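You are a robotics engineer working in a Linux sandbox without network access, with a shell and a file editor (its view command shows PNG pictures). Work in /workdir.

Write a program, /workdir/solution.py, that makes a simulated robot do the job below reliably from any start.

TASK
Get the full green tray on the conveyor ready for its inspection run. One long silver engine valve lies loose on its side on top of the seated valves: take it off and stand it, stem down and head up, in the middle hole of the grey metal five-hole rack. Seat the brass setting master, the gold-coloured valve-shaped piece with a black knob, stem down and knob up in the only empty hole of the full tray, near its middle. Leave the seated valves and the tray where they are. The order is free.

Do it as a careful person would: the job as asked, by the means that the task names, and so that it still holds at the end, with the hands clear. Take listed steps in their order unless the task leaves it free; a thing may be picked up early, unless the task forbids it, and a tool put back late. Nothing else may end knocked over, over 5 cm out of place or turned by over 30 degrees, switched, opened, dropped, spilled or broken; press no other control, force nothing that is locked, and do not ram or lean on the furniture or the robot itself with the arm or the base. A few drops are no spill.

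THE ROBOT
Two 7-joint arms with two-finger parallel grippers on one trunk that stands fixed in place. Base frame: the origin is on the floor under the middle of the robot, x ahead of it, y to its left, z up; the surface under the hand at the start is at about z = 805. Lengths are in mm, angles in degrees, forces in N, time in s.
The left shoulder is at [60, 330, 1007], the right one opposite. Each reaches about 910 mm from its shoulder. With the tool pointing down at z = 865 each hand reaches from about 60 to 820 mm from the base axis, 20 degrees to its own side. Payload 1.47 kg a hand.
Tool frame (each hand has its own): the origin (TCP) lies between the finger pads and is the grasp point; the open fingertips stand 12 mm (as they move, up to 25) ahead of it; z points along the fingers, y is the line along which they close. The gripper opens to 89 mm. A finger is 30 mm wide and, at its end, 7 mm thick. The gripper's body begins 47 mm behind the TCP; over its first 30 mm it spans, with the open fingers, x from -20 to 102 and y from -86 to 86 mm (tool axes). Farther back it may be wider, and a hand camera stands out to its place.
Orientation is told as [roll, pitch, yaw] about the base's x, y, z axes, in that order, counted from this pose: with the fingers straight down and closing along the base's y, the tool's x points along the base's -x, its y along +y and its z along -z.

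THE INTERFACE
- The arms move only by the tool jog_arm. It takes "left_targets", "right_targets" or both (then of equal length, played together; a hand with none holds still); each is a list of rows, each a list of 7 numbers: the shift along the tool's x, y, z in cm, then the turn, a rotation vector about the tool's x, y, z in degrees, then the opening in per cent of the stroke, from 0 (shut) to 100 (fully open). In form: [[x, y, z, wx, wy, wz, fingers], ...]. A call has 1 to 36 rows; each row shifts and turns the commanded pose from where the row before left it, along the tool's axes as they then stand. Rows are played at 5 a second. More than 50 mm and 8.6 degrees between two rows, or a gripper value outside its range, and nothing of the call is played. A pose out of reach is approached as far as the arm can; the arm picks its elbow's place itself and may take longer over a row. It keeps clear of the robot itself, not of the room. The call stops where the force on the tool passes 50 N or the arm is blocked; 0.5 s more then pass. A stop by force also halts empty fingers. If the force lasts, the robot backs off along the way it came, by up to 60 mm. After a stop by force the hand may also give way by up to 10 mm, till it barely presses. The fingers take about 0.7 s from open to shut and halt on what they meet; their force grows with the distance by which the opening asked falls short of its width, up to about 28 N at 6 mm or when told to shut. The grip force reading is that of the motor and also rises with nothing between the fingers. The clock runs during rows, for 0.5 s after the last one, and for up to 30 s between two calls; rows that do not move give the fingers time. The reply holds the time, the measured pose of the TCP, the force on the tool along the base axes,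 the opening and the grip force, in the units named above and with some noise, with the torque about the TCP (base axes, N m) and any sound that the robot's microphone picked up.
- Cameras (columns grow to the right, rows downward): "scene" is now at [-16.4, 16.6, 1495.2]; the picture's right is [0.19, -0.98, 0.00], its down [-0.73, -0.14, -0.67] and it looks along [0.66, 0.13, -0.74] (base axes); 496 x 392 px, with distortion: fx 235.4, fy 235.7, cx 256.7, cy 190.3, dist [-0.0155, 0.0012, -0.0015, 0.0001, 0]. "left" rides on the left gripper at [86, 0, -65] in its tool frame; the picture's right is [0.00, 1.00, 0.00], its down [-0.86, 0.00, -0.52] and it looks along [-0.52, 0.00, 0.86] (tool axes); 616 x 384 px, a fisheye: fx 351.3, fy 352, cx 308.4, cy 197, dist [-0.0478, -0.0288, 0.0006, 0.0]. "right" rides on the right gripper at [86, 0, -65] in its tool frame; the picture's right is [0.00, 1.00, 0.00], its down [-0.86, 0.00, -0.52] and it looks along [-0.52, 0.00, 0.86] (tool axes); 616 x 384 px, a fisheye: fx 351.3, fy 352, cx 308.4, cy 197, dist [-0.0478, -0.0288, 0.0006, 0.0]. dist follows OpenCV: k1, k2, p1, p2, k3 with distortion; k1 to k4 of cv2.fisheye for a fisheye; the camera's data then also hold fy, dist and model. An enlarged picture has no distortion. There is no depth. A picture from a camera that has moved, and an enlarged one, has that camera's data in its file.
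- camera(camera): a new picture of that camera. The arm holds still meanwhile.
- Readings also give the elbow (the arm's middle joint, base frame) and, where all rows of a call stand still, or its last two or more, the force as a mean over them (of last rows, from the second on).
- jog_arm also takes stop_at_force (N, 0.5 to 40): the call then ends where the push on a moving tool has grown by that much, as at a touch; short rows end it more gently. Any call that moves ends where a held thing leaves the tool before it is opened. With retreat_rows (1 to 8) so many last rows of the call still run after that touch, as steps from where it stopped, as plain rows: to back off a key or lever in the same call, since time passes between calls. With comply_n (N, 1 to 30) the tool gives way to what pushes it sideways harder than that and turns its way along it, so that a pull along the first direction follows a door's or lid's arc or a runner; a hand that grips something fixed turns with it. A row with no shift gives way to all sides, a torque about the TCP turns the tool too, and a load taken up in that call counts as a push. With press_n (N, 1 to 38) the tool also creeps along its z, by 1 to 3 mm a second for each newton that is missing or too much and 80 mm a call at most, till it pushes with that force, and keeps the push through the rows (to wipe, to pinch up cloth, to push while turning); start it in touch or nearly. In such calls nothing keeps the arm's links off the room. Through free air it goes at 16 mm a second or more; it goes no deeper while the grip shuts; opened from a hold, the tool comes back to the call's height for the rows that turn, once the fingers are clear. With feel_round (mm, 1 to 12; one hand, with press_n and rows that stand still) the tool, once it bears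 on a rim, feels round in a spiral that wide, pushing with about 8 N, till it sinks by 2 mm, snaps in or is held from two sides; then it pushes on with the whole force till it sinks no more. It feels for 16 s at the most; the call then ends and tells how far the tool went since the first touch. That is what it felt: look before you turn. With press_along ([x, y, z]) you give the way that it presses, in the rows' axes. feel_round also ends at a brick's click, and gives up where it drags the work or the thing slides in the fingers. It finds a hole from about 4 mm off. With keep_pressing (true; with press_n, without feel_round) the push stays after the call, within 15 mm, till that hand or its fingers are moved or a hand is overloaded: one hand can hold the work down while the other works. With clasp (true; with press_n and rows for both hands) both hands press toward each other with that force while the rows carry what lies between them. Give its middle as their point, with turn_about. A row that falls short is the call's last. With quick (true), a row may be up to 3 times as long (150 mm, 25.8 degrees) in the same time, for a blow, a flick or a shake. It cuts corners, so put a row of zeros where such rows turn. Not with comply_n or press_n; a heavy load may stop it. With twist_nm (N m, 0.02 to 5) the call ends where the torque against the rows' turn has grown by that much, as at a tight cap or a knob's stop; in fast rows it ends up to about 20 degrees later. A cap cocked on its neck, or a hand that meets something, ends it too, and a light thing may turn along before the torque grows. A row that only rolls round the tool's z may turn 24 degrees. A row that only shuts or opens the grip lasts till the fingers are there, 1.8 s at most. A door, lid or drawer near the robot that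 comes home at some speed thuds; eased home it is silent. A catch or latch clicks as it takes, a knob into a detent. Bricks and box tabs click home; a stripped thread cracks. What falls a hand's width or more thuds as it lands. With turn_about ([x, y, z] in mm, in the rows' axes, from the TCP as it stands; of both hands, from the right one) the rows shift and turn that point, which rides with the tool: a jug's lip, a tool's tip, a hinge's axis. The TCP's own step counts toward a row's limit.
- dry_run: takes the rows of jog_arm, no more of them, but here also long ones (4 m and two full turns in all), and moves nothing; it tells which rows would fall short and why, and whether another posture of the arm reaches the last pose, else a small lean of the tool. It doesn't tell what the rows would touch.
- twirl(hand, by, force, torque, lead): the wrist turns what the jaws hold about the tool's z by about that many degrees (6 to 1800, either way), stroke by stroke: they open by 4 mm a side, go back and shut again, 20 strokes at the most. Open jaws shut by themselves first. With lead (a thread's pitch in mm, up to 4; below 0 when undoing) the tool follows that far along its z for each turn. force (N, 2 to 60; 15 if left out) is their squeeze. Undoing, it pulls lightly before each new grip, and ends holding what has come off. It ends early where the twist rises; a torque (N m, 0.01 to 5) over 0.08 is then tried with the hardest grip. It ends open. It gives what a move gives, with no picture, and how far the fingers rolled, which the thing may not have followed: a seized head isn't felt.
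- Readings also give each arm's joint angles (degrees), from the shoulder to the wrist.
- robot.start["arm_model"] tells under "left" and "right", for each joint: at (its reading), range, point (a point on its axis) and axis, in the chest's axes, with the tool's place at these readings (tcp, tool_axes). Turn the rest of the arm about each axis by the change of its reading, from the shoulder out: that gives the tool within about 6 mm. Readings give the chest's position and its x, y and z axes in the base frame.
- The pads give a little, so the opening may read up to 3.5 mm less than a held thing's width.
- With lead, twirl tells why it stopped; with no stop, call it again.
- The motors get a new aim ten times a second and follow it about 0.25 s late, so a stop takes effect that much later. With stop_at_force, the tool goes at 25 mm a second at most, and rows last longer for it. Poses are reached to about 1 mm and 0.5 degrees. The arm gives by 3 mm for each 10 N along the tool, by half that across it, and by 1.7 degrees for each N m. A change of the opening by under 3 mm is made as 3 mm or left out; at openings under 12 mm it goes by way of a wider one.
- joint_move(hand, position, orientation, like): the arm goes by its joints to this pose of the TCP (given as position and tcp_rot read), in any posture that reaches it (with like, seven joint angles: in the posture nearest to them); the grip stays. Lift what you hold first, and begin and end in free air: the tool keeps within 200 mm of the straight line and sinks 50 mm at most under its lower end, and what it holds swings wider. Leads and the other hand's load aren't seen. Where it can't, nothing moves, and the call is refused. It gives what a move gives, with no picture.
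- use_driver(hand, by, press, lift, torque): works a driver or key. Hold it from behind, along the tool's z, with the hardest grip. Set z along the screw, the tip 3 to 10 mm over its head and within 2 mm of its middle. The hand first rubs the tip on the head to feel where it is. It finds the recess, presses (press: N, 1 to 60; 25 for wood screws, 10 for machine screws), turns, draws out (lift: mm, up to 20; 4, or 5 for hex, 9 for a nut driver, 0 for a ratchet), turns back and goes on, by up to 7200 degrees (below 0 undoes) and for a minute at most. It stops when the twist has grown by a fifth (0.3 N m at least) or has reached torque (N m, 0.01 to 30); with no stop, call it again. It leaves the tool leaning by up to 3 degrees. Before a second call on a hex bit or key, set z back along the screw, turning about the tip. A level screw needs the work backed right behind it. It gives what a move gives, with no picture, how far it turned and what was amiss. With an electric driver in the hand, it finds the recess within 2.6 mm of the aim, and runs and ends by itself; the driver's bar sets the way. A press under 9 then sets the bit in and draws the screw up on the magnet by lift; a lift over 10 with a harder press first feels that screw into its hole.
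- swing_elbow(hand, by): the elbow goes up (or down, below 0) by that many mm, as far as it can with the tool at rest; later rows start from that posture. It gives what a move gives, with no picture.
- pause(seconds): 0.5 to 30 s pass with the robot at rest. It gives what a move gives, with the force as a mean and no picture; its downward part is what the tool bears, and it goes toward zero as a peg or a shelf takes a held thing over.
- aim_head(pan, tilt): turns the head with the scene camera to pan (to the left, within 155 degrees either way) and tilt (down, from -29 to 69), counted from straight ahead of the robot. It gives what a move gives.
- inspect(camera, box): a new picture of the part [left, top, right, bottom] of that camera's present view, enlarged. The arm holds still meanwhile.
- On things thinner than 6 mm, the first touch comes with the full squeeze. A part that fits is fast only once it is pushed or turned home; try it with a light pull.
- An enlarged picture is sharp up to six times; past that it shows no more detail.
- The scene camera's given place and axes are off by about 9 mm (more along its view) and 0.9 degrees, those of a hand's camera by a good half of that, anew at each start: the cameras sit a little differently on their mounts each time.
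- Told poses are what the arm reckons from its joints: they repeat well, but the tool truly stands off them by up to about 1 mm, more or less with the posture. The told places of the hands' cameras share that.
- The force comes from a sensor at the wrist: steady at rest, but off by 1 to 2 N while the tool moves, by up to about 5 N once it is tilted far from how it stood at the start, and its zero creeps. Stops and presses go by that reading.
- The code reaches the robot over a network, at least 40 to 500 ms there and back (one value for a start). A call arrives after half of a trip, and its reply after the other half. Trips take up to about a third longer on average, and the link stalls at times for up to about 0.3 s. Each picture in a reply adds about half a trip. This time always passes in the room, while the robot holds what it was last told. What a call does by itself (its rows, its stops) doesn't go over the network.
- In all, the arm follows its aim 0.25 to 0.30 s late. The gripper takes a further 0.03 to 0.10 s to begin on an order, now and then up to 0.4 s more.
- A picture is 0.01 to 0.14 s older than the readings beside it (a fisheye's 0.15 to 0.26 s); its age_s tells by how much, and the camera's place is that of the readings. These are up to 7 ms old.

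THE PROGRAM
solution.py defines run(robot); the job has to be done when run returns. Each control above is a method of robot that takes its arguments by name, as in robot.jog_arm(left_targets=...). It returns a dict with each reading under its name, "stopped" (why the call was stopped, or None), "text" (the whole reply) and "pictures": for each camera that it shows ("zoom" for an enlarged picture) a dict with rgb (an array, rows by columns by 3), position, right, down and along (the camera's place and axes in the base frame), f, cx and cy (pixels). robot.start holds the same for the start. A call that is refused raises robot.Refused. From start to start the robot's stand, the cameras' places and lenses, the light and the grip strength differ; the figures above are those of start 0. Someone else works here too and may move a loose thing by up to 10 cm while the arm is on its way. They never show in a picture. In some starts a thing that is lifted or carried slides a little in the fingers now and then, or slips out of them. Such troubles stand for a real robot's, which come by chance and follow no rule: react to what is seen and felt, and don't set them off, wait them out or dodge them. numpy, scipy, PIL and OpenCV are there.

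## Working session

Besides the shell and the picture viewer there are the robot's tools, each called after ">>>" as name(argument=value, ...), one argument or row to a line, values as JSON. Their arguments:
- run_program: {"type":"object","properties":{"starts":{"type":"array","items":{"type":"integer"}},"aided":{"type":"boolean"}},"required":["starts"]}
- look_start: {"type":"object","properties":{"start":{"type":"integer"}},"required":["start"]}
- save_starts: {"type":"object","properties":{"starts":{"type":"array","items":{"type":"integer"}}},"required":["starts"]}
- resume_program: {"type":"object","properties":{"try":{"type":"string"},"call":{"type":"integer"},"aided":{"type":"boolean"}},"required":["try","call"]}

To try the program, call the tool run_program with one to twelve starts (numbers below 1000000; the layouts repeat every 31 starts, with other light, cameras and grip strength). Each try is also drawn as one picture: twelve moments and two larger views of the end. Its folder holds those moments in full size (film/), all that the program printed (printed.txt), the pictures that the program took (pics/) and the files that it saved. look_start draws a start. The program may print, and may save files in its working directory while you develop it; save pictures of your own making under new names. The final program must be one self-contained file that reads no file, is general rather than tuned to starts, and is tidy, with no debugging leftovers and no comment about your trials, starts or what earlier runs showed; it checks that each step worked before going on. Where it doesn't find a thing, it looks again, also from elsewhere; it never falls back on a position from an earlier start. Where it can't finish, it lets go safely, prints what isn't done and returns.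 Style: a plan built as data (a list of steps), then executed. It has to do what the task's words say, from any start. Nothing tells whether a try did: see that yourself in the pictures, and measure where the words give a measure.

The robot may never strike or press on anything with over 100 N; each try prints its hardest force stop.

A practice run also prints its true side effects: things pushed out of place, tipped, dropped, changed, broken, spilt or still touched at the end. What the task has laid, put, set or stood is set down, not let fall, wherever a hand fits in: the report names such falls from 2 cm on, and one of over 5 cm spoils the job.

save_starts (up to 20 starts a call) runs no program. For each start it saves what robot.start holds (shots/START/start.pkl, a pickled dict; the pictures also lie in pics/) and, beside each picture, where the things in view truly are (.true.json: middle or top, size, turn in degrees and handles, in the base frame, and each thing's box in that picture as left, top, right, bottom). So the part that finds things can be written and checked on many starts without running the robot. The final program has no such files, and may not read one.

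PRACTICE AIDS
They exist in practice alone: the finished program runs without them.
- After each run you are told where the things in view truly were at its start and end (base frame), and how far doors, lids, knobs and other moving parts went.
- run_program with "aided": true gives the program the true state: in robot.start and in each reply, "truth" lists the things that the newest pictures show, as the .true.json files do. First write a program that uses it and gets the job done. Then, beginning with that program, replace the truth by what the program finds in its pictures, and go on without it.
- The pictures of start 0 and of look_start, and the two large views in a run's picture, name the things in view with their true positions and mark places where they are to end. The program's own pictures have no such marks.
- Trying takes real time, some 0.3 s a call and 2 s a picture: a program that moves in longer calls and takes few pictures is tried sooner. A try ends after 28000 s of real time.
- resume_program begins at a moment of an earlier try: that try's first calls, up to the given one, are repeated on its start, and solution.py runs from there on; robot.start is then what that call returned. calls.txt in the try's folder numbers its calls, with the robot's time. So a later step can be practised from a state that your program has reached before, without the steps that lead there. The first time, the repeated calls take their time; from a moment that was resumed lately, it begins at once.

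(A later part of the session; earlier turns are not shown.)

```bash
cd /workdir/dev; cat p_tray.py p_relief.py p_robot.py
```

```text
# ---------------------------------------------------------------- the tray, and the cameras' true places

def metal_map(view, grid):
    """1 where the level grid shows something other than green plastic, 0 on the plastic."""
    green = view.sample(grid, greenness(view.rgb))
    plastic = green[green > 0.3]
    full = np.median(plastic) if plastic.size > 100 else 0.55
    return np.clip(0.5 + (0.58 - green / full) * 2.5, 0, 1)


def find_tray(view):
    """The middle of the largest green top within the arms' reach, or None."""
    grid = level_grid([650, 0, TRAY_Z], 600, 2.0)
    green = (view.sample(grid, greenness(view.rgb)) > 0.25) & view.shows(grid)
    labels, count = ndimage.label(ndimage.binary_closing(green, iterations=8))
    areas = 4 * np.bincount(labels.ravel())[1:]
    if not count or areas.max() < 90000:
        return None
    return grid[labels == 1 + areas.argmax()].mean(0)


def find_heads(view, centre):
    """The middles of those seated heads that are seen whole and from well above."""
    grid = level_grid(centre, 300, 1.0)
    labels, _ = ndimage.label(metal_map(view, grid) > 0.5)
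    middles = []
    for number, box in enumerate(ndimage.find_objects(labels), 1):
        points = grid[box][labels[box] == number]
        if not 400 < len(points) < 760:
            continue
        middle = points.mean(0)
        is_round = np.linalg.norm(points - middle, axis=1).max() < 1.17 * np.sqrt(len(points) / np.pi)
        if is_round and unit(view.eye.p - middle)[2] > 0.62 and view.shows(points).all():
            middles.append(middle)
    return np.reshape(middles, (-1, 3))


def number_heads(sightings):
    """Numbers the heads of several views, so that the same head has one number in all of them."""
    known, numbers = sightings[0], [np.arange(len(sightings[0]))]
    for points in sightings[1:]:
        tree = cKDTree(known)
        distance, nearest = tree.query(points)
        if (distance < 17).sum() > 4:
            points = points + np.median((known[nearest] - points)[distance < 17], axis=0)
            distance, nearest = tree.query(points)
        new = distance > 12
        nearest[new] = len(known) + np.arange(new.sum())
        known = np.vstack([known, points[new]])
        numbers.append(nearest)
    return np.concatenate(numbers)


def finger_shift(views):
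    """How far the camera has to be shifted for its open fingers to show where they are."""
    blend = copy.copy(views[0])
    blend.rgb, blend.ignores_fingers = np.mean([view.rgb for view in views], 0), False
    R = blend.told.R @ LENS_AXES.T
    tool = Pose(blend.told.p - R @ LENS_AT, R)
    edges = np.array([np.multiply(edge, [1, side, 1]) for edge in FINGER_EDGES for side in (1, -1)])
    points = tool.to_base(np.vstack([np.linspace(a, b, 14) for a, b in edges]))
    tangents = np.repeat(unit(edges[:, 1] - edges[:, 0]), 14, 0) @ R.T
    shift, score = fit_outline([blend], lambda x, eye: (points - (x @ blend.told.R.T)[:, None], tangents),
                               tool.p, [4, 4, 6], 0.08)
    debug("finger", shift, score)
    return shift if score > 0.4 else np.zeros(3)


def calibrate(views, centre):
    """Finds a hand camera's mount from its views of the tray and of its own fingers.

    Returns the mount, the seated heads' places and how far the views still disagree (mm)."""
    seen = [(view, view.project(find_heads(view, centre))) for view in views]
    seen = sorted([pair for pair in seen if len(pair[1]) >= 8], key=lambda pair: -len(pair[1]))
    if len(seen) < 3:
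        raise Trouble("too few views show the seated valves")

    def sightings(x):
        for view in views:
            view.remount(x[:6])
        return [view.on_level(pixels, x[6]) for view, pixels in seen]

    def scatter(x):
        points = np.vstack(sightings(x))
        heads = np.column_stack([np.bincount(numbers, axis) / np.bincount(numbers) for axis in points.T])
        return (points - heads[numbers])[:, :2], heads

    x = np.r_[np.zeros(6), centre[2]]
    for slack in (3.0, 3.0, 0.05):
        numbers, guess = number_heads(sightings(x)), np.r_[x[:3], 0, 0, 0, centre[2]]
        leeway = np.array([slack, slack, slack, 0.15, 0.15, 0.15, 1.0])
        x = optimize.least_squares(lambda x: np.r_[scatter(x)[0].ravel(), (x - guess) / leeway],
                                   x, loss="soft_l1", f_scale=1.5).x
        sightings(x)
        x[:3] += finger_shift(views)
    misfit, heads = scatter(x)
    return x[:6], heads, float(np.median(np.linalg.norm(misfit, axis=1)))


class Tray:
    """The seated heads, which stand in a square pattern."""

    def __init__(self, heads):
        pairs = cKDTree(heads).query_pairs(1.1 * HEAD_SPACING, output_type="ndarray")
        links = heads[pairs[:, 0]] - heads[pairs[:, 1]]
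        heading = np.degrees(np.angle(np.sum((links[:, 0] + 1j * links[:, 1]) ** 4))) / 4
        self.neighbours = np.array([HEAD_SPACING * (i * level(heading) + j * level(heading + 90))
                                    for i in (-1, 0, 1) for j in (-1, 0, 1) if i or j])
        self.heads = heads[np.bincount(pairs.ravel(), minlength=len(heads)) >= 2]
        self.low, self.high = self.heads.min(0), self.heads.max(0)
        self.centre = at_height((self.low + self.high) / 2, TRAY_Z)

    def covers(self, points, margin):
        return np.all((points > self.low - margin)[..., :2] & (points < self.high + margin)[..., :2], axis=-1)

    def empty_hole(self, view):
        """The green place of the pattern that has heads all round it, or None."""
        heads = find_heads(view, self.centre)
        if len(heads) < 8:
            return None
        votes = (heads[:, None] + self.neighbours).reshape(-1, 3)
        for group in sorted(cKDTree(votes).query_ball_point(votes, 6.0), key=len, reverse=True):
            place = np.median(votes[group], axis=0)
            if len(group) >= 6 and metal_map(view, level_grid(place, 8, 1.0)).mean() < 0.45:
                return Seat(place, self.neighbours, [(0, 13.2)], TRAY_DEPTH, PART_EDGE, 4)
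        return None


# ---------------------------------------------------------------- heights of the things round a part

def smoothest(cost):
    """Per cell, the index along the last axis that keeps both the cost and the steps to its neighbours low."""
    total = np.zeros_like(cost)
    for axis, way in product((0, 1), (1, -1)):
        run = 0 * np.moveaxis(cost, axis, 0)[0]
        for line, sums in zip(*(np.moveaxis(each, axis, 0)[::way] for each in (cost, total))):
            run = line + np.minimum(np.minimum(run, ndimage.minimum_filter1d(run, 3) + 0.025), 0.2)
            run -= run.min(1, keepdims=True)
            sums += run
    return total.argmin(2)


class Relief:
    """The heights of what stands round a lying part, matched from several views and erring on the high side."""

    REACH, CELL = 210.0, 3.0

    def __init__(self, views, lie):
        self.grid = level_grid(at_height(lie.middle, BENCH_Z + 40), self.REACH + 45, self.CELL / 2)
        self.eyes = [view.eye.p - self.grid[0, 0] for view in views]
        self.maps = [np.log(view.sample(self.grid, cv2.GaussianBlur(view.rgb.astype(np.float32), (0, 0), 0.7)) + 15)
                     for view in views]
        self.masks = [np.float32(view.shows(self.grid) & ~lie.hides(self.grid, view, 5)) for view in views]
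        self.corner = lie.middle[:2] - self.REACH
        size = int(2 * self.REACH / self.CELL) + 1
        fields = np.zeros((len(views), size + 2, size + 2))
        for number, field in enumerate(fields):
            points = self.points_seen(number)
            np.maximum.at(field, self.cells(points, size), points[:, 2])
        ranked, count = -np.sort(-fields, 0), (fields > 0).sum(0)
        tops = np.take_along_axis(ranked, count[None] // 2, 0)[0]
        tops = tops[tuple(ndimage.distance_transform_edt(count < 2, return_indices=True)[1])]
        tops = ndimage.median_filter(tops, 3)
        knobs = tops - ndimage.grey_opening(tops, 13) > 7
        self.tops = ndimage.maximum_filter(tops + 8 * knobs, 3)

    def cells(self, points, size):
        column, row = np.clip(np.round((points[:, :2] - self.corner) / self.CELL).astype(int) + 1, 0, size + 1).T
        return row, column

    def points_seen(self, number):
        """The points in the room that one view shows: along each ray, where the other views agree best."""
        eye, own, size = self.eyes[number], self.maps[number], self.grid.shape[:2]
        rises, costs = np.arange(-43.0, 170, 3), []
        for rise in rises:
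            total, weight = 0.0, 0.0
            for other, picture, mask in zip(self.eyes, self.maps, self.masks):
                if other is not eye:
                    near, far = 1 - rise / eye[2], 1 - rise / other[2]
                    shift = (other + (eye * (1 - near) - other) / far)[:2] / (self.CELL / 2)
                    warp = np.column_stack([np.eye(2) * near / far, shift])
                    seen, shown = (cv2.warpAffine(each, warp, size, flags=cv2.INTER_LINEAR | cv2.WARP_INVERSE_MAP)
                                   for each in (picture, mask))
                    change = seen - own
                    change = cv2.transform(np.abs(change - 0.7 * cv2.blur(change, (11, 11))), np.full((1, 3), 1 / 3))
                    total, weight = total + np.minimum(cv2.blur(change, (3, 3)), 0.12) * shown, weight + shown
            costs.append((total + 0.004) / (weight + 0.2) + 3e-5 * rise)
        rise = rises[smoothest(np.stack(costs, -1).astype(np.float32) * self.masks[number][..., None])]
        points = self.grid + (eye + self.grid[0, 0] - self.grid) * (rise / eye[2])[..., None]
        return points[self.masks[number] > 0]

    def depth(self, points):
        """How far each point lies under the top of what stands there."""
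        return self.tops[self.cells(points, len(self.tops) - 2)] - points[:, 2]


# ---------------------------------------------------------------- the robot

def finger_tips(opening):
    """Corners of the fingertips, in the tool frame."""
    reach = np.interp(opening, [27, 53, STROKE], [FINGER_REACH, 22.5, 12])
    return np.array([(x, side * (opening / 2 + y), reach - back) for side in (1, -1) for y in (0, 7)
                     for x, back in ((-15, 3), (-12, 0), (12, 0), (15, 3))])


def stretch(hand, pose):
    """The least distance from the shoulder to the wrist, which lies on a circle behind the tool."""
    x, y, z = pose.to_own(SHOULDER[hand])
    return np.hypot(z + WRIST_BEHIND, np.hypot(x, y) - WRIST_ASIDE)


def room_between(one, other):
    """The gap between two hands at these poses, each taken as a cluster of balls."""
    centres, radii = HAND_BALLS[:, :3], HAND_BALLS[:, 3]
    return (np.linalg.norm(one.to_base(centres)[:, None] - other.to_base(centres), axis=2) - radii - radii[:, None]).min()


def looking(eye, target, fingers_side):
    """The tool pose whose camera looks from eye at target, with the fingers to that side."""
    along = unit(np.subtract(target, eye))
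    right = unit(np.cross(fingers_side, along))
    R = np.column_stack([right, np.cross(along, right), along]) @ LENS_AXES.T
    return Pose(eye - R @ LENS_AT, R)


class Rig:
    """The robot, driven by poses in the base frame."""

    def __init__(self, robot):
        self.robot = robot
        self.reading = robot.start
        self.fingers = {hand: STROKE for hand in SHOULDER}
        self.mount = {camera: np.zeros(6) for camera in ("left", "right", "scene")}
        self.held = None    # the part in the worker's fingers, in its tool frame
        self.lost = None    # where it was when it slipped out

    def pose(self, hand):
        angles = Rotation.from_euler("xyz", self.reading[hand + "_tcp_rot"], degrees=True)
        return Pose(self.reading[hand + "_position"], angles.as_matrix() @ TOOL_DOWN)

    def joints(self, hand):
        return np.array(self.reading[hand + "_joint angles"])

    def wrist_is_flipped(self, hand):
        return self.joints(hand)[5] < 0

    def opening(self, hand):
        return self.reading[hand + "_opening"]

    def load(self, hand):
        return self.held if hand == WORKER else None

    def raised(self, hand, pose, floor, way=UP):
        """The pose, moved that way till the hand and its load clear the floor: a height, or a function of x."""
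        load = [self.held.ends] if self.load(hand) else []
        x, _, z = pose.to_base(np.vstack([finger_tips(self.opening(hand)), HAND_CORNERS, *load])).T
        return pose.shifted(max(0.0, np.max((floor(x) if callable(floor) else floor) - z)) * way / way[2])

    def route(self, hand, goal, floor, via=()):
        """Poses to the goal that turn the way the wrist allows and, between the ends, stay over the floor.

        The middle of the load passes over the points in via."""
        def arm_heading(pose):
            return heading_of(pose.to_base([0, 0, -200.0]) - SHOULDER[hand])

        here = self.pose(hand)
        (swing, yaw), (new_swing, new_yaw) = here.swing_and_yaw(), goal.swing_and_yaw()
        wrist = self.joints(hand)[6] * (1 if hand == "left" else -1)
        yaw += 360 * round((arm_heading(here) + 180 + wrist - yaw) / 360)
        middle = yaw if here.gap(goal)[1] < 10 else arm_heading(goal) + 180
        new_yaw += 360 * round((middle - new_yaw) / 360)
        degrees = np.linalg.norm(new_swing - swing) + abs(new_yaw - yaw)
        lead = self.held.middle if self.load(hand) else np.zeros(3)
        corners = np.array([here.to_base(lead), *via, goal.to_base(lead)])
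        run = np.r_[0, np.cumsum(np.linalg.norm(np.diff(corners, axis=0), axis=1) + 1e-6)]
        poses = []
        for t in np.union1d(run / run[-1], np.linspace(0, 1, 2 + int(max(run[-1] / 70, degrees / 18)))):
            R = turn(swing + t * (new_swing - swing)) @ turn((yaw + t * (new_yaw - yaw)) * UP) @ TOOL_DOWN
            p = np.array([np.interp(t * run[-1], run, axis) for axis in corners.T])
            poses.append(self.raised(hand, Pose(p - R @ lead, R), floor))
        return [*poses, goal]

    def rows(self, hand, poses):
        percent = min(100.0, 100 * self.fingers[hand] / STROKE)
        return {hand + "_targets": [[*map(float, a.to_own(b.p) / 10), *map(float, turn_of(a.R.T @ b.R)), percent]
                                    for a, b in zip([self.pose(hand), *poses], poses)]}

    def reaches(self, hand, poses):
        """Whether the arm can pass through these poses, which lie close enough to be joined straight."""
        other = self.pose(WATCHER if hand == WORKER else WORKER)
        if min(room_between(pose, other) for pose in poses) < min(10, room_between(self.pose(hand), other) - 3):
            debug("too near the other hand", hand, poses[-1].p.round())
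            return False
        try:
            text = self.robot.dry_run(**self.rows(hand, poses))["text"]
        except self.robot.Refused:
            debug("refused")
            return False
        debug("dry", hand, poses[-1].p.round(), round(stretch(hand, poses[-1])), text[:200])
        return "fall short" not in text

    def take_in(self, reply):
        self.reading = reply
        if self.held and self.opening(WORKER) < 0.8:
            self.lost, self.held = self.held.carried_by(self.pose(WORKER)), None
            raise Slip(f"the {self.lost.part.name} slipped out of the fingers")

    def play(self, hand, poses, step, angle=6.0, **options):
        """Passes through the poses in rows no longer than step; returns why the arm stopped early, or None."""
        lags = 0
        while poses:
            fine = []
            for a, b in zip([self.pose(hand), *poses], poses):
                shift, twist = b.p - a.p, turn_of(a.R.T @ b.R)
                count = int(max(np.linalg.norm(shift) / step, np.linalg.norm(twist) / angle) - 1e-6) + 1
                fine += [Pose(a.p + shift * k / count, a.R @ turn(twist * k / count)) for k in range(1, count + 1)]
            now, poses = fine[:36], fine[36:]
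            reply = self.robot.jog_arm(**self.rows(hand, now), **options)
            debug_play(self, hand, now[-1], reply)
            self.take_in(reply)
            if reply["stopped"]:
                return reply["stopped"]
            off, askew = self.pose(hand).gap(now[-1])
            if off > 10 or askew > 4:
                lags, poses = lags + 1, [now[-1], *poses]
                if lags > 2 or off > 50 or np.linalg.norm(reply[hand + "_contact_force"]) > 8:
                    return "it fell short"
        return None

    def move(self, hand, poses, step=40.0):
        stopped = self.play(hand, poses, min(step, 25.0) if self.load(hand) else step)
        if stopped:
            raise Trouble(f"the {hand} arm did not get there: {stopped}")

    def settle(self, goal):
        """A short, slow move of the worker that ends exactly at the goal."""
        for _ in range(3):
            if self.pose(WORKER).gap(goal)[0] > 0.6 or self.pose(WORKER).gap(goal)[1] > 0.7:
                self.move(WORKER, [goal, goal], 10.0)

    def travel(self, hand, goal, floor, then=(), via=()):
        """Goes to the goal if the arm reaches it and the poses in then; says whether it went."""
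        route = self.route(hand, goal, floor, via)
        if not self.reaches(hand, [*route, *then]):
            return False
        self.move(hand, route)
        return True

    def feel(self, goal, step, force):
        """Moves the worker slowly toward the goal; says whether a touch stopped it."""
        return bool(self.play(WORKER, [goal], step, 2.0, stop_at_force=force))

    def set_fingers(self, width):
        if width != self.fingers[WORKER]:
            self.fingers[WORKER] = width
            self.play(WORKER, [self.pose(WORKER)] * 3, 1.0)

    def repose(self, hand, pose, joints):
        """Goes to the pose by the joints, so as to end in the posture nearest to these angles."""
        angles = Rotation.from_matrix(pose.R @ TOOL_DOWN).as_euler("xyz", degrees=True)
        self.take_in(self.robot.joint_move(hand=hand, position=pose.p.tolist(), orientation=angles.tolist(), like=joints))
        debug_play(self, hand, pose, self.reading)

    def picture(self, camera):
        self.take_in(self.robot.pause(seconds=0.5))
        reply = self.robot.camera(camera=camera)
        keep(camera, camera, reply, self)
        return View(reply["pictures"][camera], self.mount[camera])

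    def close_up(self, hand, points, margin):
        """An enlarged picture from a hand's camera that holds these points, with some mm round them."""
        self.take_in(self.robot.pause(seconds=0.5))
        tool = self.pose(hand)
        right, down, along = (tool.R @ LENS_AXES).T
        wide = View(dict(self.robot.start["pictures"][hand], position=tool.to_base(LENS_AT),
                         right=right, down=down, along=along), self.mount[hand])
        pixels = wide.project(points)
        half = np.ptp(pixels, axis=0).max() / 2
        half += margin * wide.focal[0] / np.linalg.norm(np.mean(points, 0) - wide.eye.p)
        half = np.clip(half, 52, wide.size.min() / 2)
        middle = np.clip((pixels.min(0) + pixels.max(0)) / 2, half, wide.size - half)
        reply = self.robot.inspect(camera=hand, box=[int(v) for v in (*(middle - half), *(middle + half))])
        keep("zoom", hand, reply, self)
        return View(reply["pictures"]["zoom"], self.mount[hand], wide)
```

```bash
cd /workdir/dev; sed -n 1,330p p_job.py
```

```text
# ---------------------------------------------------------------- grips

class Clutter:
    """The edges that show on a level: of the things on it, but for one lying part, and of the top itself."""

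    def __init__(self, view, centre, but=None):
        self.z = centre[2]
        grid = level_grid(centre, 280, 2.0)
        clear = np.linalg.norm(edge_field(view.rgb, 1.5, 0.05), axis=2)
        edges = (view.sample(grid, clear) > 0.35) & view.shows(grid)
        labels, _ = ndimage.label(edges & ~but.hides(grid, view, 8) if but else edges)
        beyond_shadow = labels[~but.hides(grid, view, 25)] if but else labels.ravel()
        real = np.bincount(beyond_shadow, minlength=labels.max() + 1) > 15
        self.edges = cKDTree(grid[(labels > 0) & real[labels]][:, :2])

    def distance(self, points):
        return self.edges.query(points[:, :2])[0]

    def in_the_way(self, pose, opening):
        """How much of the hand, at this pose, is low over something."""
        corners = np.vstack([finger_tips(opening), HAND_CORNERS])
        points = pose.to_base(np.vstack([corners * [k, k, 1] for k in np.linspace(0.2, 1, 5)]))
        return np.clip(1 - (points[:, 2] - self.z) / 75, 0, 1) @ (self.distance(points) < 7)


def top_under(lie):
    """The height over which fingers pass clear of what a part lies on."""
    top = min(lie.face[2] - HEAD_RADIUS, lie.tip[2] - STEM_RADIUS)
    for known, margin in ((BENCH_Z, 2.5), (TRAY_Z, 4.5)):
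        if abs(top - known) < 10:
            return known + margin
    return top + 1.5


class Grip(namedtuple("Grip", "at lean camera_side roll")):
    """A way to take a part between the fingertips, so far along it from its head's face.

    The fingers lean toward its tip by lean and about its length by roll.
    The camera is on its head's side (camera_side 1) or on its tip's side (-1)."""

    @property
    def width(self):
        return 2 * (KNOB_RADIUS if self.at < 0 else STEM_RADIUS)

    @property
    def opening(self):
        return self.width + (10 if self.roll else 14)

    def pose(self, lie):
        along = unit(at_height(SHOULDER[WORKER] - lie.face if lie.is_steep else lie.axis, 0))
        z = turn(self.roll * along) @ -slanted(heading_of(-along), self.lean)
        x = -self.camera_side * unit(along - np.dot(along, z) * z)
        R = np.column_stack([x, np.cross(z, x), z])
        tips, through = finger_tips(self.opening) @ R.T, lie.at(self.at)
        p = through + z * min((through[2] + tips[:, 2].min() - top_under(lie)) / -z[2], 10.0 - FINGER_REACH)
        if self.at < 0:
            p -= along * (((p + tips - lie.face) @ lie.axis).max() + 4.5)
        return Pose(p, R)

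    def bite(self, lie):
        """The length of the part's axis that lies well between the fingers."""
        s = np.arange(-lie.part.knob, 0) if self.at < 0 else np.arange(15, lie.part.length)
        x, _, z = self.pose(lie).to_own(lie.at(s)).T
        return np.sum((np.abs(x) < 14) & (z < FINGER_REACH - 1.5))


def upright_grips(part):
    return [Grip(part.hold, 25, 1, 0)]


def steep_grips(part):
    return [Grip(part.hold, lean, 1, 0) for lean in (-58, -45)]


def carrying_grips(part):
    return [Grip(*style) for style in product({part.hold, 38.0, 58.0, 75.0, 90.0}, (0, -15, 15, -30, 30, -40, -50),
                                              (1, -1), (0, -12, 12, -22, 22, -32, 32))]


def can_stand_up(held):
    """Whether this grip lets the part be stood upright with the hand above it and the camera uppermost."""
    x, y, z = held.axis
    at = ((FINGER_REACH - 4) * UP - held.face) @ held.axis
    return x < 0 and abs(y) < 0.2 and 0.3 < z < 0.75 and at < held.part.hold + 14


def pose_to_hold(held, tip, axis, R):
    """The tool pose, turned as little as may be from R, that brings the held part's tip and axis there."""
    R = turn(turn_between(R @ held.axis, axis)) @ R
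    return Pose(tip - R @ held.tip, R)


def sightings(part, view, levels, tray=None):
    """The ways in which the part may lie in this view, near one of these levels, the likeliest first."""
    spots, fits = [], []
    for z in levels:
        grid = level_grid(view.on_level(view.size / 2, z + 4), 220, 1.0)
        spots += spot(view, grid, part.pattern, np.arange(0, 360, 3.0), PART_EDGE, tray.covers(grid, 25) if tray else 1, 3)
    spots = sorted(spots, key=lambda each: -each[2])[:4]
    for middle, heading, score in spots:
        for flip in (0, 180) if score > max(0.12, 0.65 * spots[0][2]) else ():
            lie = part.lying(middle - 4 * UP, heading + flip)
            lie, fit = lie.refined([view], lie.sightlines(view), [30, 0.5, 12, 0.5, 12] if tray else [30, 20, 10, 35, 10])
            debug("spot", part.name, middle, heading + flip, score, lie.face, lie.tip, fit)
            if fit > 0.3 and view.shows(lie.face) and lie.is_brass(view) == part.brass:
                fits.append((fit, lie))
    return [lie for _, lie in sorted(fits, key=lambda pair: -pair[0])]


def best_fit(lie, views):
    """The part's place in these views: flat on the bench or the tray, unless it fits much better otherwise."""
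    free, free_fit = lie.refined(views, lie.sightlines(views[0]), [10, 40, 4, 60, 4])
    top = BENCH_Z if lie.middle[2] < (BENCH_Z + TRAY_Z) / 2 else TRAY_Z
    face, tip = (views[0].on_level(views[0].project(end), top + radius)
                 for end, radius in ((lie.face, HEAD_RADIUS), (lie.tip, STEM_RADIUS)))
    flat = lie.part.lying(at_height((face + tip) / 2, top), heading_of(tip - face))
    flat, flat_fit = flat.refined(views, UP, [12, 0.5, 8, 0.5, 8])
    debug("best_fit", flat.face, flat.tip, flat_fit, "free", free.face, free.tip, free_fit)
    return (free, free_fit) if free_fit > flat_fit + 0.12 else (flat, flat_fit)


# ---------------------------------------------------------------- the job

OPEN_TO_LEAVE = 55.0
PARKED = {"left": Pose.leaning([330, 420, 1130], 130), "right": Pose.leaning([250, -540, 1150], -150)}
PARKED_JOINTS = {"left": [5, -37, -14, 122, -8, 95, -57], "right": [4, -43, -29, 116, -20, 103, -52]}
OVER_TRAY, OVER_GAUGES = BENCH_Z + 165, BENCH_Z + 265     # heights that clear the tray, and the gauges to its right

# Poses for calibrating each hand's camera: shift from the tray's middle; yaw, lean and its heading
CALIBRATION = {
    "left": [((-220, 0, 160), 30, 0, 0), ((-180, 60, 140), 90, 20, -10), ((-100, -45, 140), 180, 45, 0),
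             ((-100, -95, 140), 250, 30, 0), ((-180, -45, 150), 305, 10, 0)],
    "right": [((-220, -195, 180), -5, 15, 30), ((-200, -195, 180), -60, 30, 90), ((-120, -115, 180), -150, 45, 30),
              ((-140, -115, 180), -230, 30, 30), ((-200, -205, 180), -280, 15, 30)]}

Station = namedtuple("Station", "place pose before")


class Job:
    def __init__(self, robot):
        self.rig = Rig(robot)
        self.tray_middle = self.tray = None
        self.stations = []      # places on the bench, each with a tool pose and what its camera showed at first
        self.seats = {}         # for each part, its hole as last seen
        self.last_seen = {}     # for each part, where it was last known to be
        self.rest = None        # the middle of a bare place on the bench
        self.gap = None         # the y at which parts can cross to and from the tray without passing over controls
        self.misses = []        # where the fingertips have failed since they last took hold of something

    # ---- getting about

    def floor(self, hand, goal):
        """The height that clears everything between the hand and the goal."""
        rightmost = min(self.rig.pose(hand).p[1], goal.p[1])
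        among_gauges = hand == WATCHER or (self.tray and rightmost < self.tray.low[1] - 60)
        return OVER_GAUGES if among_gauges else OVER_TRAY

    def park(self, hand):
        rig, goal = self.rig, PARKED[hand]
        if rig.pose(hand).gap(goal)[0] > 10 and not rig.travel(hand, goal, self.floor(hand, goal)):
            rig.play(hand, [rig.raised(hand, rig.pose(hand), OVER_GAUGES + 50)], 25.0)
            rig.repose(hand, goal, PARKED_JOINTS[hand])
        if np.abs(rig.joints(hand) - PARKED_JOINTS[hand]).max() > (90 if rig.load(hand) else 25):
            rig.repose(hand, goal, PARKED_JOINTS[hand])

    def clear_hands(self):
        self.park(WATCHER)
        self.park(WORKER)

    def look(self, hand, target, distance, wanted, within=45.0):
        """Points a hand's camera at the target from as near the wanted direction as is easily reached."""
        rig, home, options = self.rig, heading_of(SHOULDER[hand] - target), []
        across = unit(np.cross(wanted, level(home + 1)))
        for off, round_about in [(0, 0), *product(np.arange(9, within + 1, 9), range(0, 360, 30))]:
            way = turn(off * turn(round_about * wanted) @ across) @ wanted
            for twist in (0, 35, -35, 70, -70, 105, -105) if way[2] > 0.5 else ():
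                pose = looking(target + distance * way, target, level(home + twist))
                pose = rig.raised(hand, pose, self.floor(hand, pose), way)
                if NEAREST_REACH < stretch(hand, pose) < EASY_REACH and pose.R[2, 2] < -0.25:
                    options.append((off + abs(twist) / 12, pose))
        poses = [pose for _, pose in sorted(options, key=lambda option: option[0])]
        return any(rig.travel(hand, pose, self.floor(hand, pose)) for pose in poses[:4] + poses[4:100:8])

    def view_pair(self, hand, points, bearing):
        """Two close-ups of these points, slanting down from either side of a bearing."""
        target = (points.min(0) + points.max(0)) / 2
        nearer = np.sign((self.rig.pose(hand).to_base(LENS_AT) - target) @ level(bearing + 90)) or 1
        views = []
        for by in (25 * nearer, -25 * nearer):
            if not self.look(hand, target, 300, slanted(bearing + by, 45), 20):
                raise Trouble(f"the {hand} hand cannot get a view of the hole")
            views.append(self.rig.close_up(hand, points, 20))
        return views

    # ---- getting ready

    def survey(self):
        """Finds the tray with the head's camera."""
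        self.clear_hands()
        for pan in (5, 30, -20):
            self.rig.take_in(self.rig.robot.aim_head(pan=pan, tilt=45))
            self.tray_middle = find_tray(self.rig.picture("scene"))
            debug("tray middle", self.tray_middle)
            if self.tray_middle is not None:
                return
        raise Trouble("no green tray is in sight")

    def calibrate(self, hand):
        """Finds how a hand's camera really sits, from its views of the tray."""
        self.clear_hands()
        self.rig.mount[hand] = np.zeros(6)
        views = []
        for shift, *angles in CALIBRATION[hand]:
            pose = Pose.leaning(self.tray_middle + shift, *angles)
            while stretch(hand, pose) > EASY_REACH:
                pose = pose.shifted(5 * unit(at_height(SHOULDER[hand] - pose.p, 0)))
            if self.rig.travel(hand, pose, self.floor(hand, pose)):
                views.append(self.rig.picture(hand))
        mount, heads, misfit = calibrate(views, self.tray_middle)
        debug("mount", hand, mount, len(heads), heads[0, 2], misfit)
        if misfit > 1.5:
            raise Trouble(f"the {hand} camera's views of the tray disagree by {misfit:.1f} mm")
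        self.rig.mount[hand] = mount
        if hand == WORKER:
            self.tray = Tray(heads)
            debug("tray", self.tray.low, self.tray.high)

    def record_bench(self):
        """Pictures the bench and the controls, so that a part that falls among them will stand out."""
        front, middle = self.tray.low[0], self.tray.centre[1]
        self.stations = []
        for place in ([front - 95, middle - 150, BENCH_Z + 50], [front - 95, middle + 60, BENCH_Z + 50],
                      *([front - 310, y, BENCH_Z] for y in (-310, -130, 60, 250))):
            view = self.overview(np.array(place))
            if view:
                self.stations.append(Station(np.array(place), self.rig.pose(WORKER), view))

    # ---- finding things

    def bench_places(self):
        return [np.array([self.tray.low[0] - back, y, BENCH_Z]) for back in (310, 210, 410)
                for y in (200, 30, -140, -310, 370, -480, 540)]

    def tray_places(self):
        return [self.tray.centre + [dx, dy, 0] for dx in (-70, 70) for dy in (-150, 0, 150)]

    def overview(self, place, pose=None):
        """A picture of all round the place, from this pose or as straight above as may be; or None."""
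        rig = self.rig
        self.park(WATCHER)
        rig.set_fingers(STROKE)
        if pose:
            there = rig.travel(WORKER, pose, self.floor(WORKER, pose))
            if not there:
                self.park(WORKER)
                there = rig.travel(WORKER, pose, self.floor(WORKER, pose))
        else:
            there = self.look(WORKER, place, 330 if place[2] > BENCH_Z + 100 else 380, UP)
        return rig.close_up(WORKER, [place], 200) if there else None

    def find_rack(self, known):
        tool = self.rig.pose(WORKER)
        if known and np.linalg.norm((tool.p - known.mouth)[:2]) < 120:
            self.rig.move(WORKER, [tool.shifted([20, 170, 15])])
        elif not self.rig.held:
            self.park(WORKER)
        places = by_distance(self.bench_places(), SHOULDER[WATCHER] + [300, 0, 0])
        for place in [known.mouth, *places] if known else places:
            place = at_height(place, BENCH_Z + RACK_HEIGHT)
            if not self.look(WATCHER, place, 330, slanted(0, 20)):
                continue
            for mouth, heading, score in spot(self.rig.picture(WATCHER), level_grid(place, 220, 1.5), rack_pattern,
                                              np.arange(0, 180, 2.0), RACK_EDGE, 1, 2):
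                debug("rack spot", mouth, heading, score)
                if score > 0.35 and self.look(WATCHER, mouth, 300, slanted(0, 20)):
                    seat = rack_seat(mouth, heading)
                    if seat.confirm([self.rig.close_up(WATCHER, seat.centres, 25)]):
                        return seat
        raise Trouble("the rack is not in sight")

    def find_hole(self, known):
        if self.rig.held:
            self.lay_down()
        for place in [self.tray.centre, *self.tray_places()]:
            view = self.overview(place)
            seat = view and self.tray.empty_hole(view)
            if seat:
                debug("hole", seat.mouth)
                return seat
        if known:
            return known
        raise Trouble("the tray's empty hole is not in sight")

    def search(self, part):
        """Goes from place to place; yields each view with a way in which the part may lie in it."""
        tray, bench = ([Station(place, None, None) for place in places]
                       for places in (self.tray_places(), self.bench_places()))
        stations = self.stations[::-1] + tray if part.brass else tray + self.stations
        if part in self.last_seen:
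            last = self.last_seen[part]
            stations.sort(key=lambda station: np.linalg.norm((station.place - last)[:2]))
            if self.tray.covers(last, 0):
                stations.insert(0, Station(at_height(last, TRAY_Z), None, None))
        for place, pose, before in stations + bench:
            view = self.overview(place, pose)
            if not view:
                continue
            if place[2] == TRAY_Z:
                repeats = view.against([(view, step) for step in self.tray.neighbours], TRAY_Z)
                lies = sightings(part, repeats, [TRAY_Z], self.tray)[:2]
            else:
                lies = []
                if before:
                    lies += sightings(part, view.against([(before, 0)], place[2]), np.linspace(BENCH_Z, TRAY_Z, 4))[:2]
                if part.brass or not before:
                    lies += sightings(part, view, [BENCH_Z])[:1]
            yield from ((view, lie) for lie in lies)

    def find(self, part):
        """Where the loose part lies."""
        for view, lie in self.search(part):
            views, over, along = [view], unit(view.eye.p - lie.middle), unit(at_height(lie.axis, 0))
            for way in (turn(28 * along) @ over, turn(-28 * along) @ over):
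                if self.look(WORKER, lie.middle, 230, unit(way - 0.25 * along)):
                    views.append(self.rig.close_up(WORKER, lie.ends, 40))
            lie, fit = best_fit(lie, views)
            debug("found", part.name, lie.face, lie.tip, fit)
            if fit > 0.25 and len(views) > 1:
```

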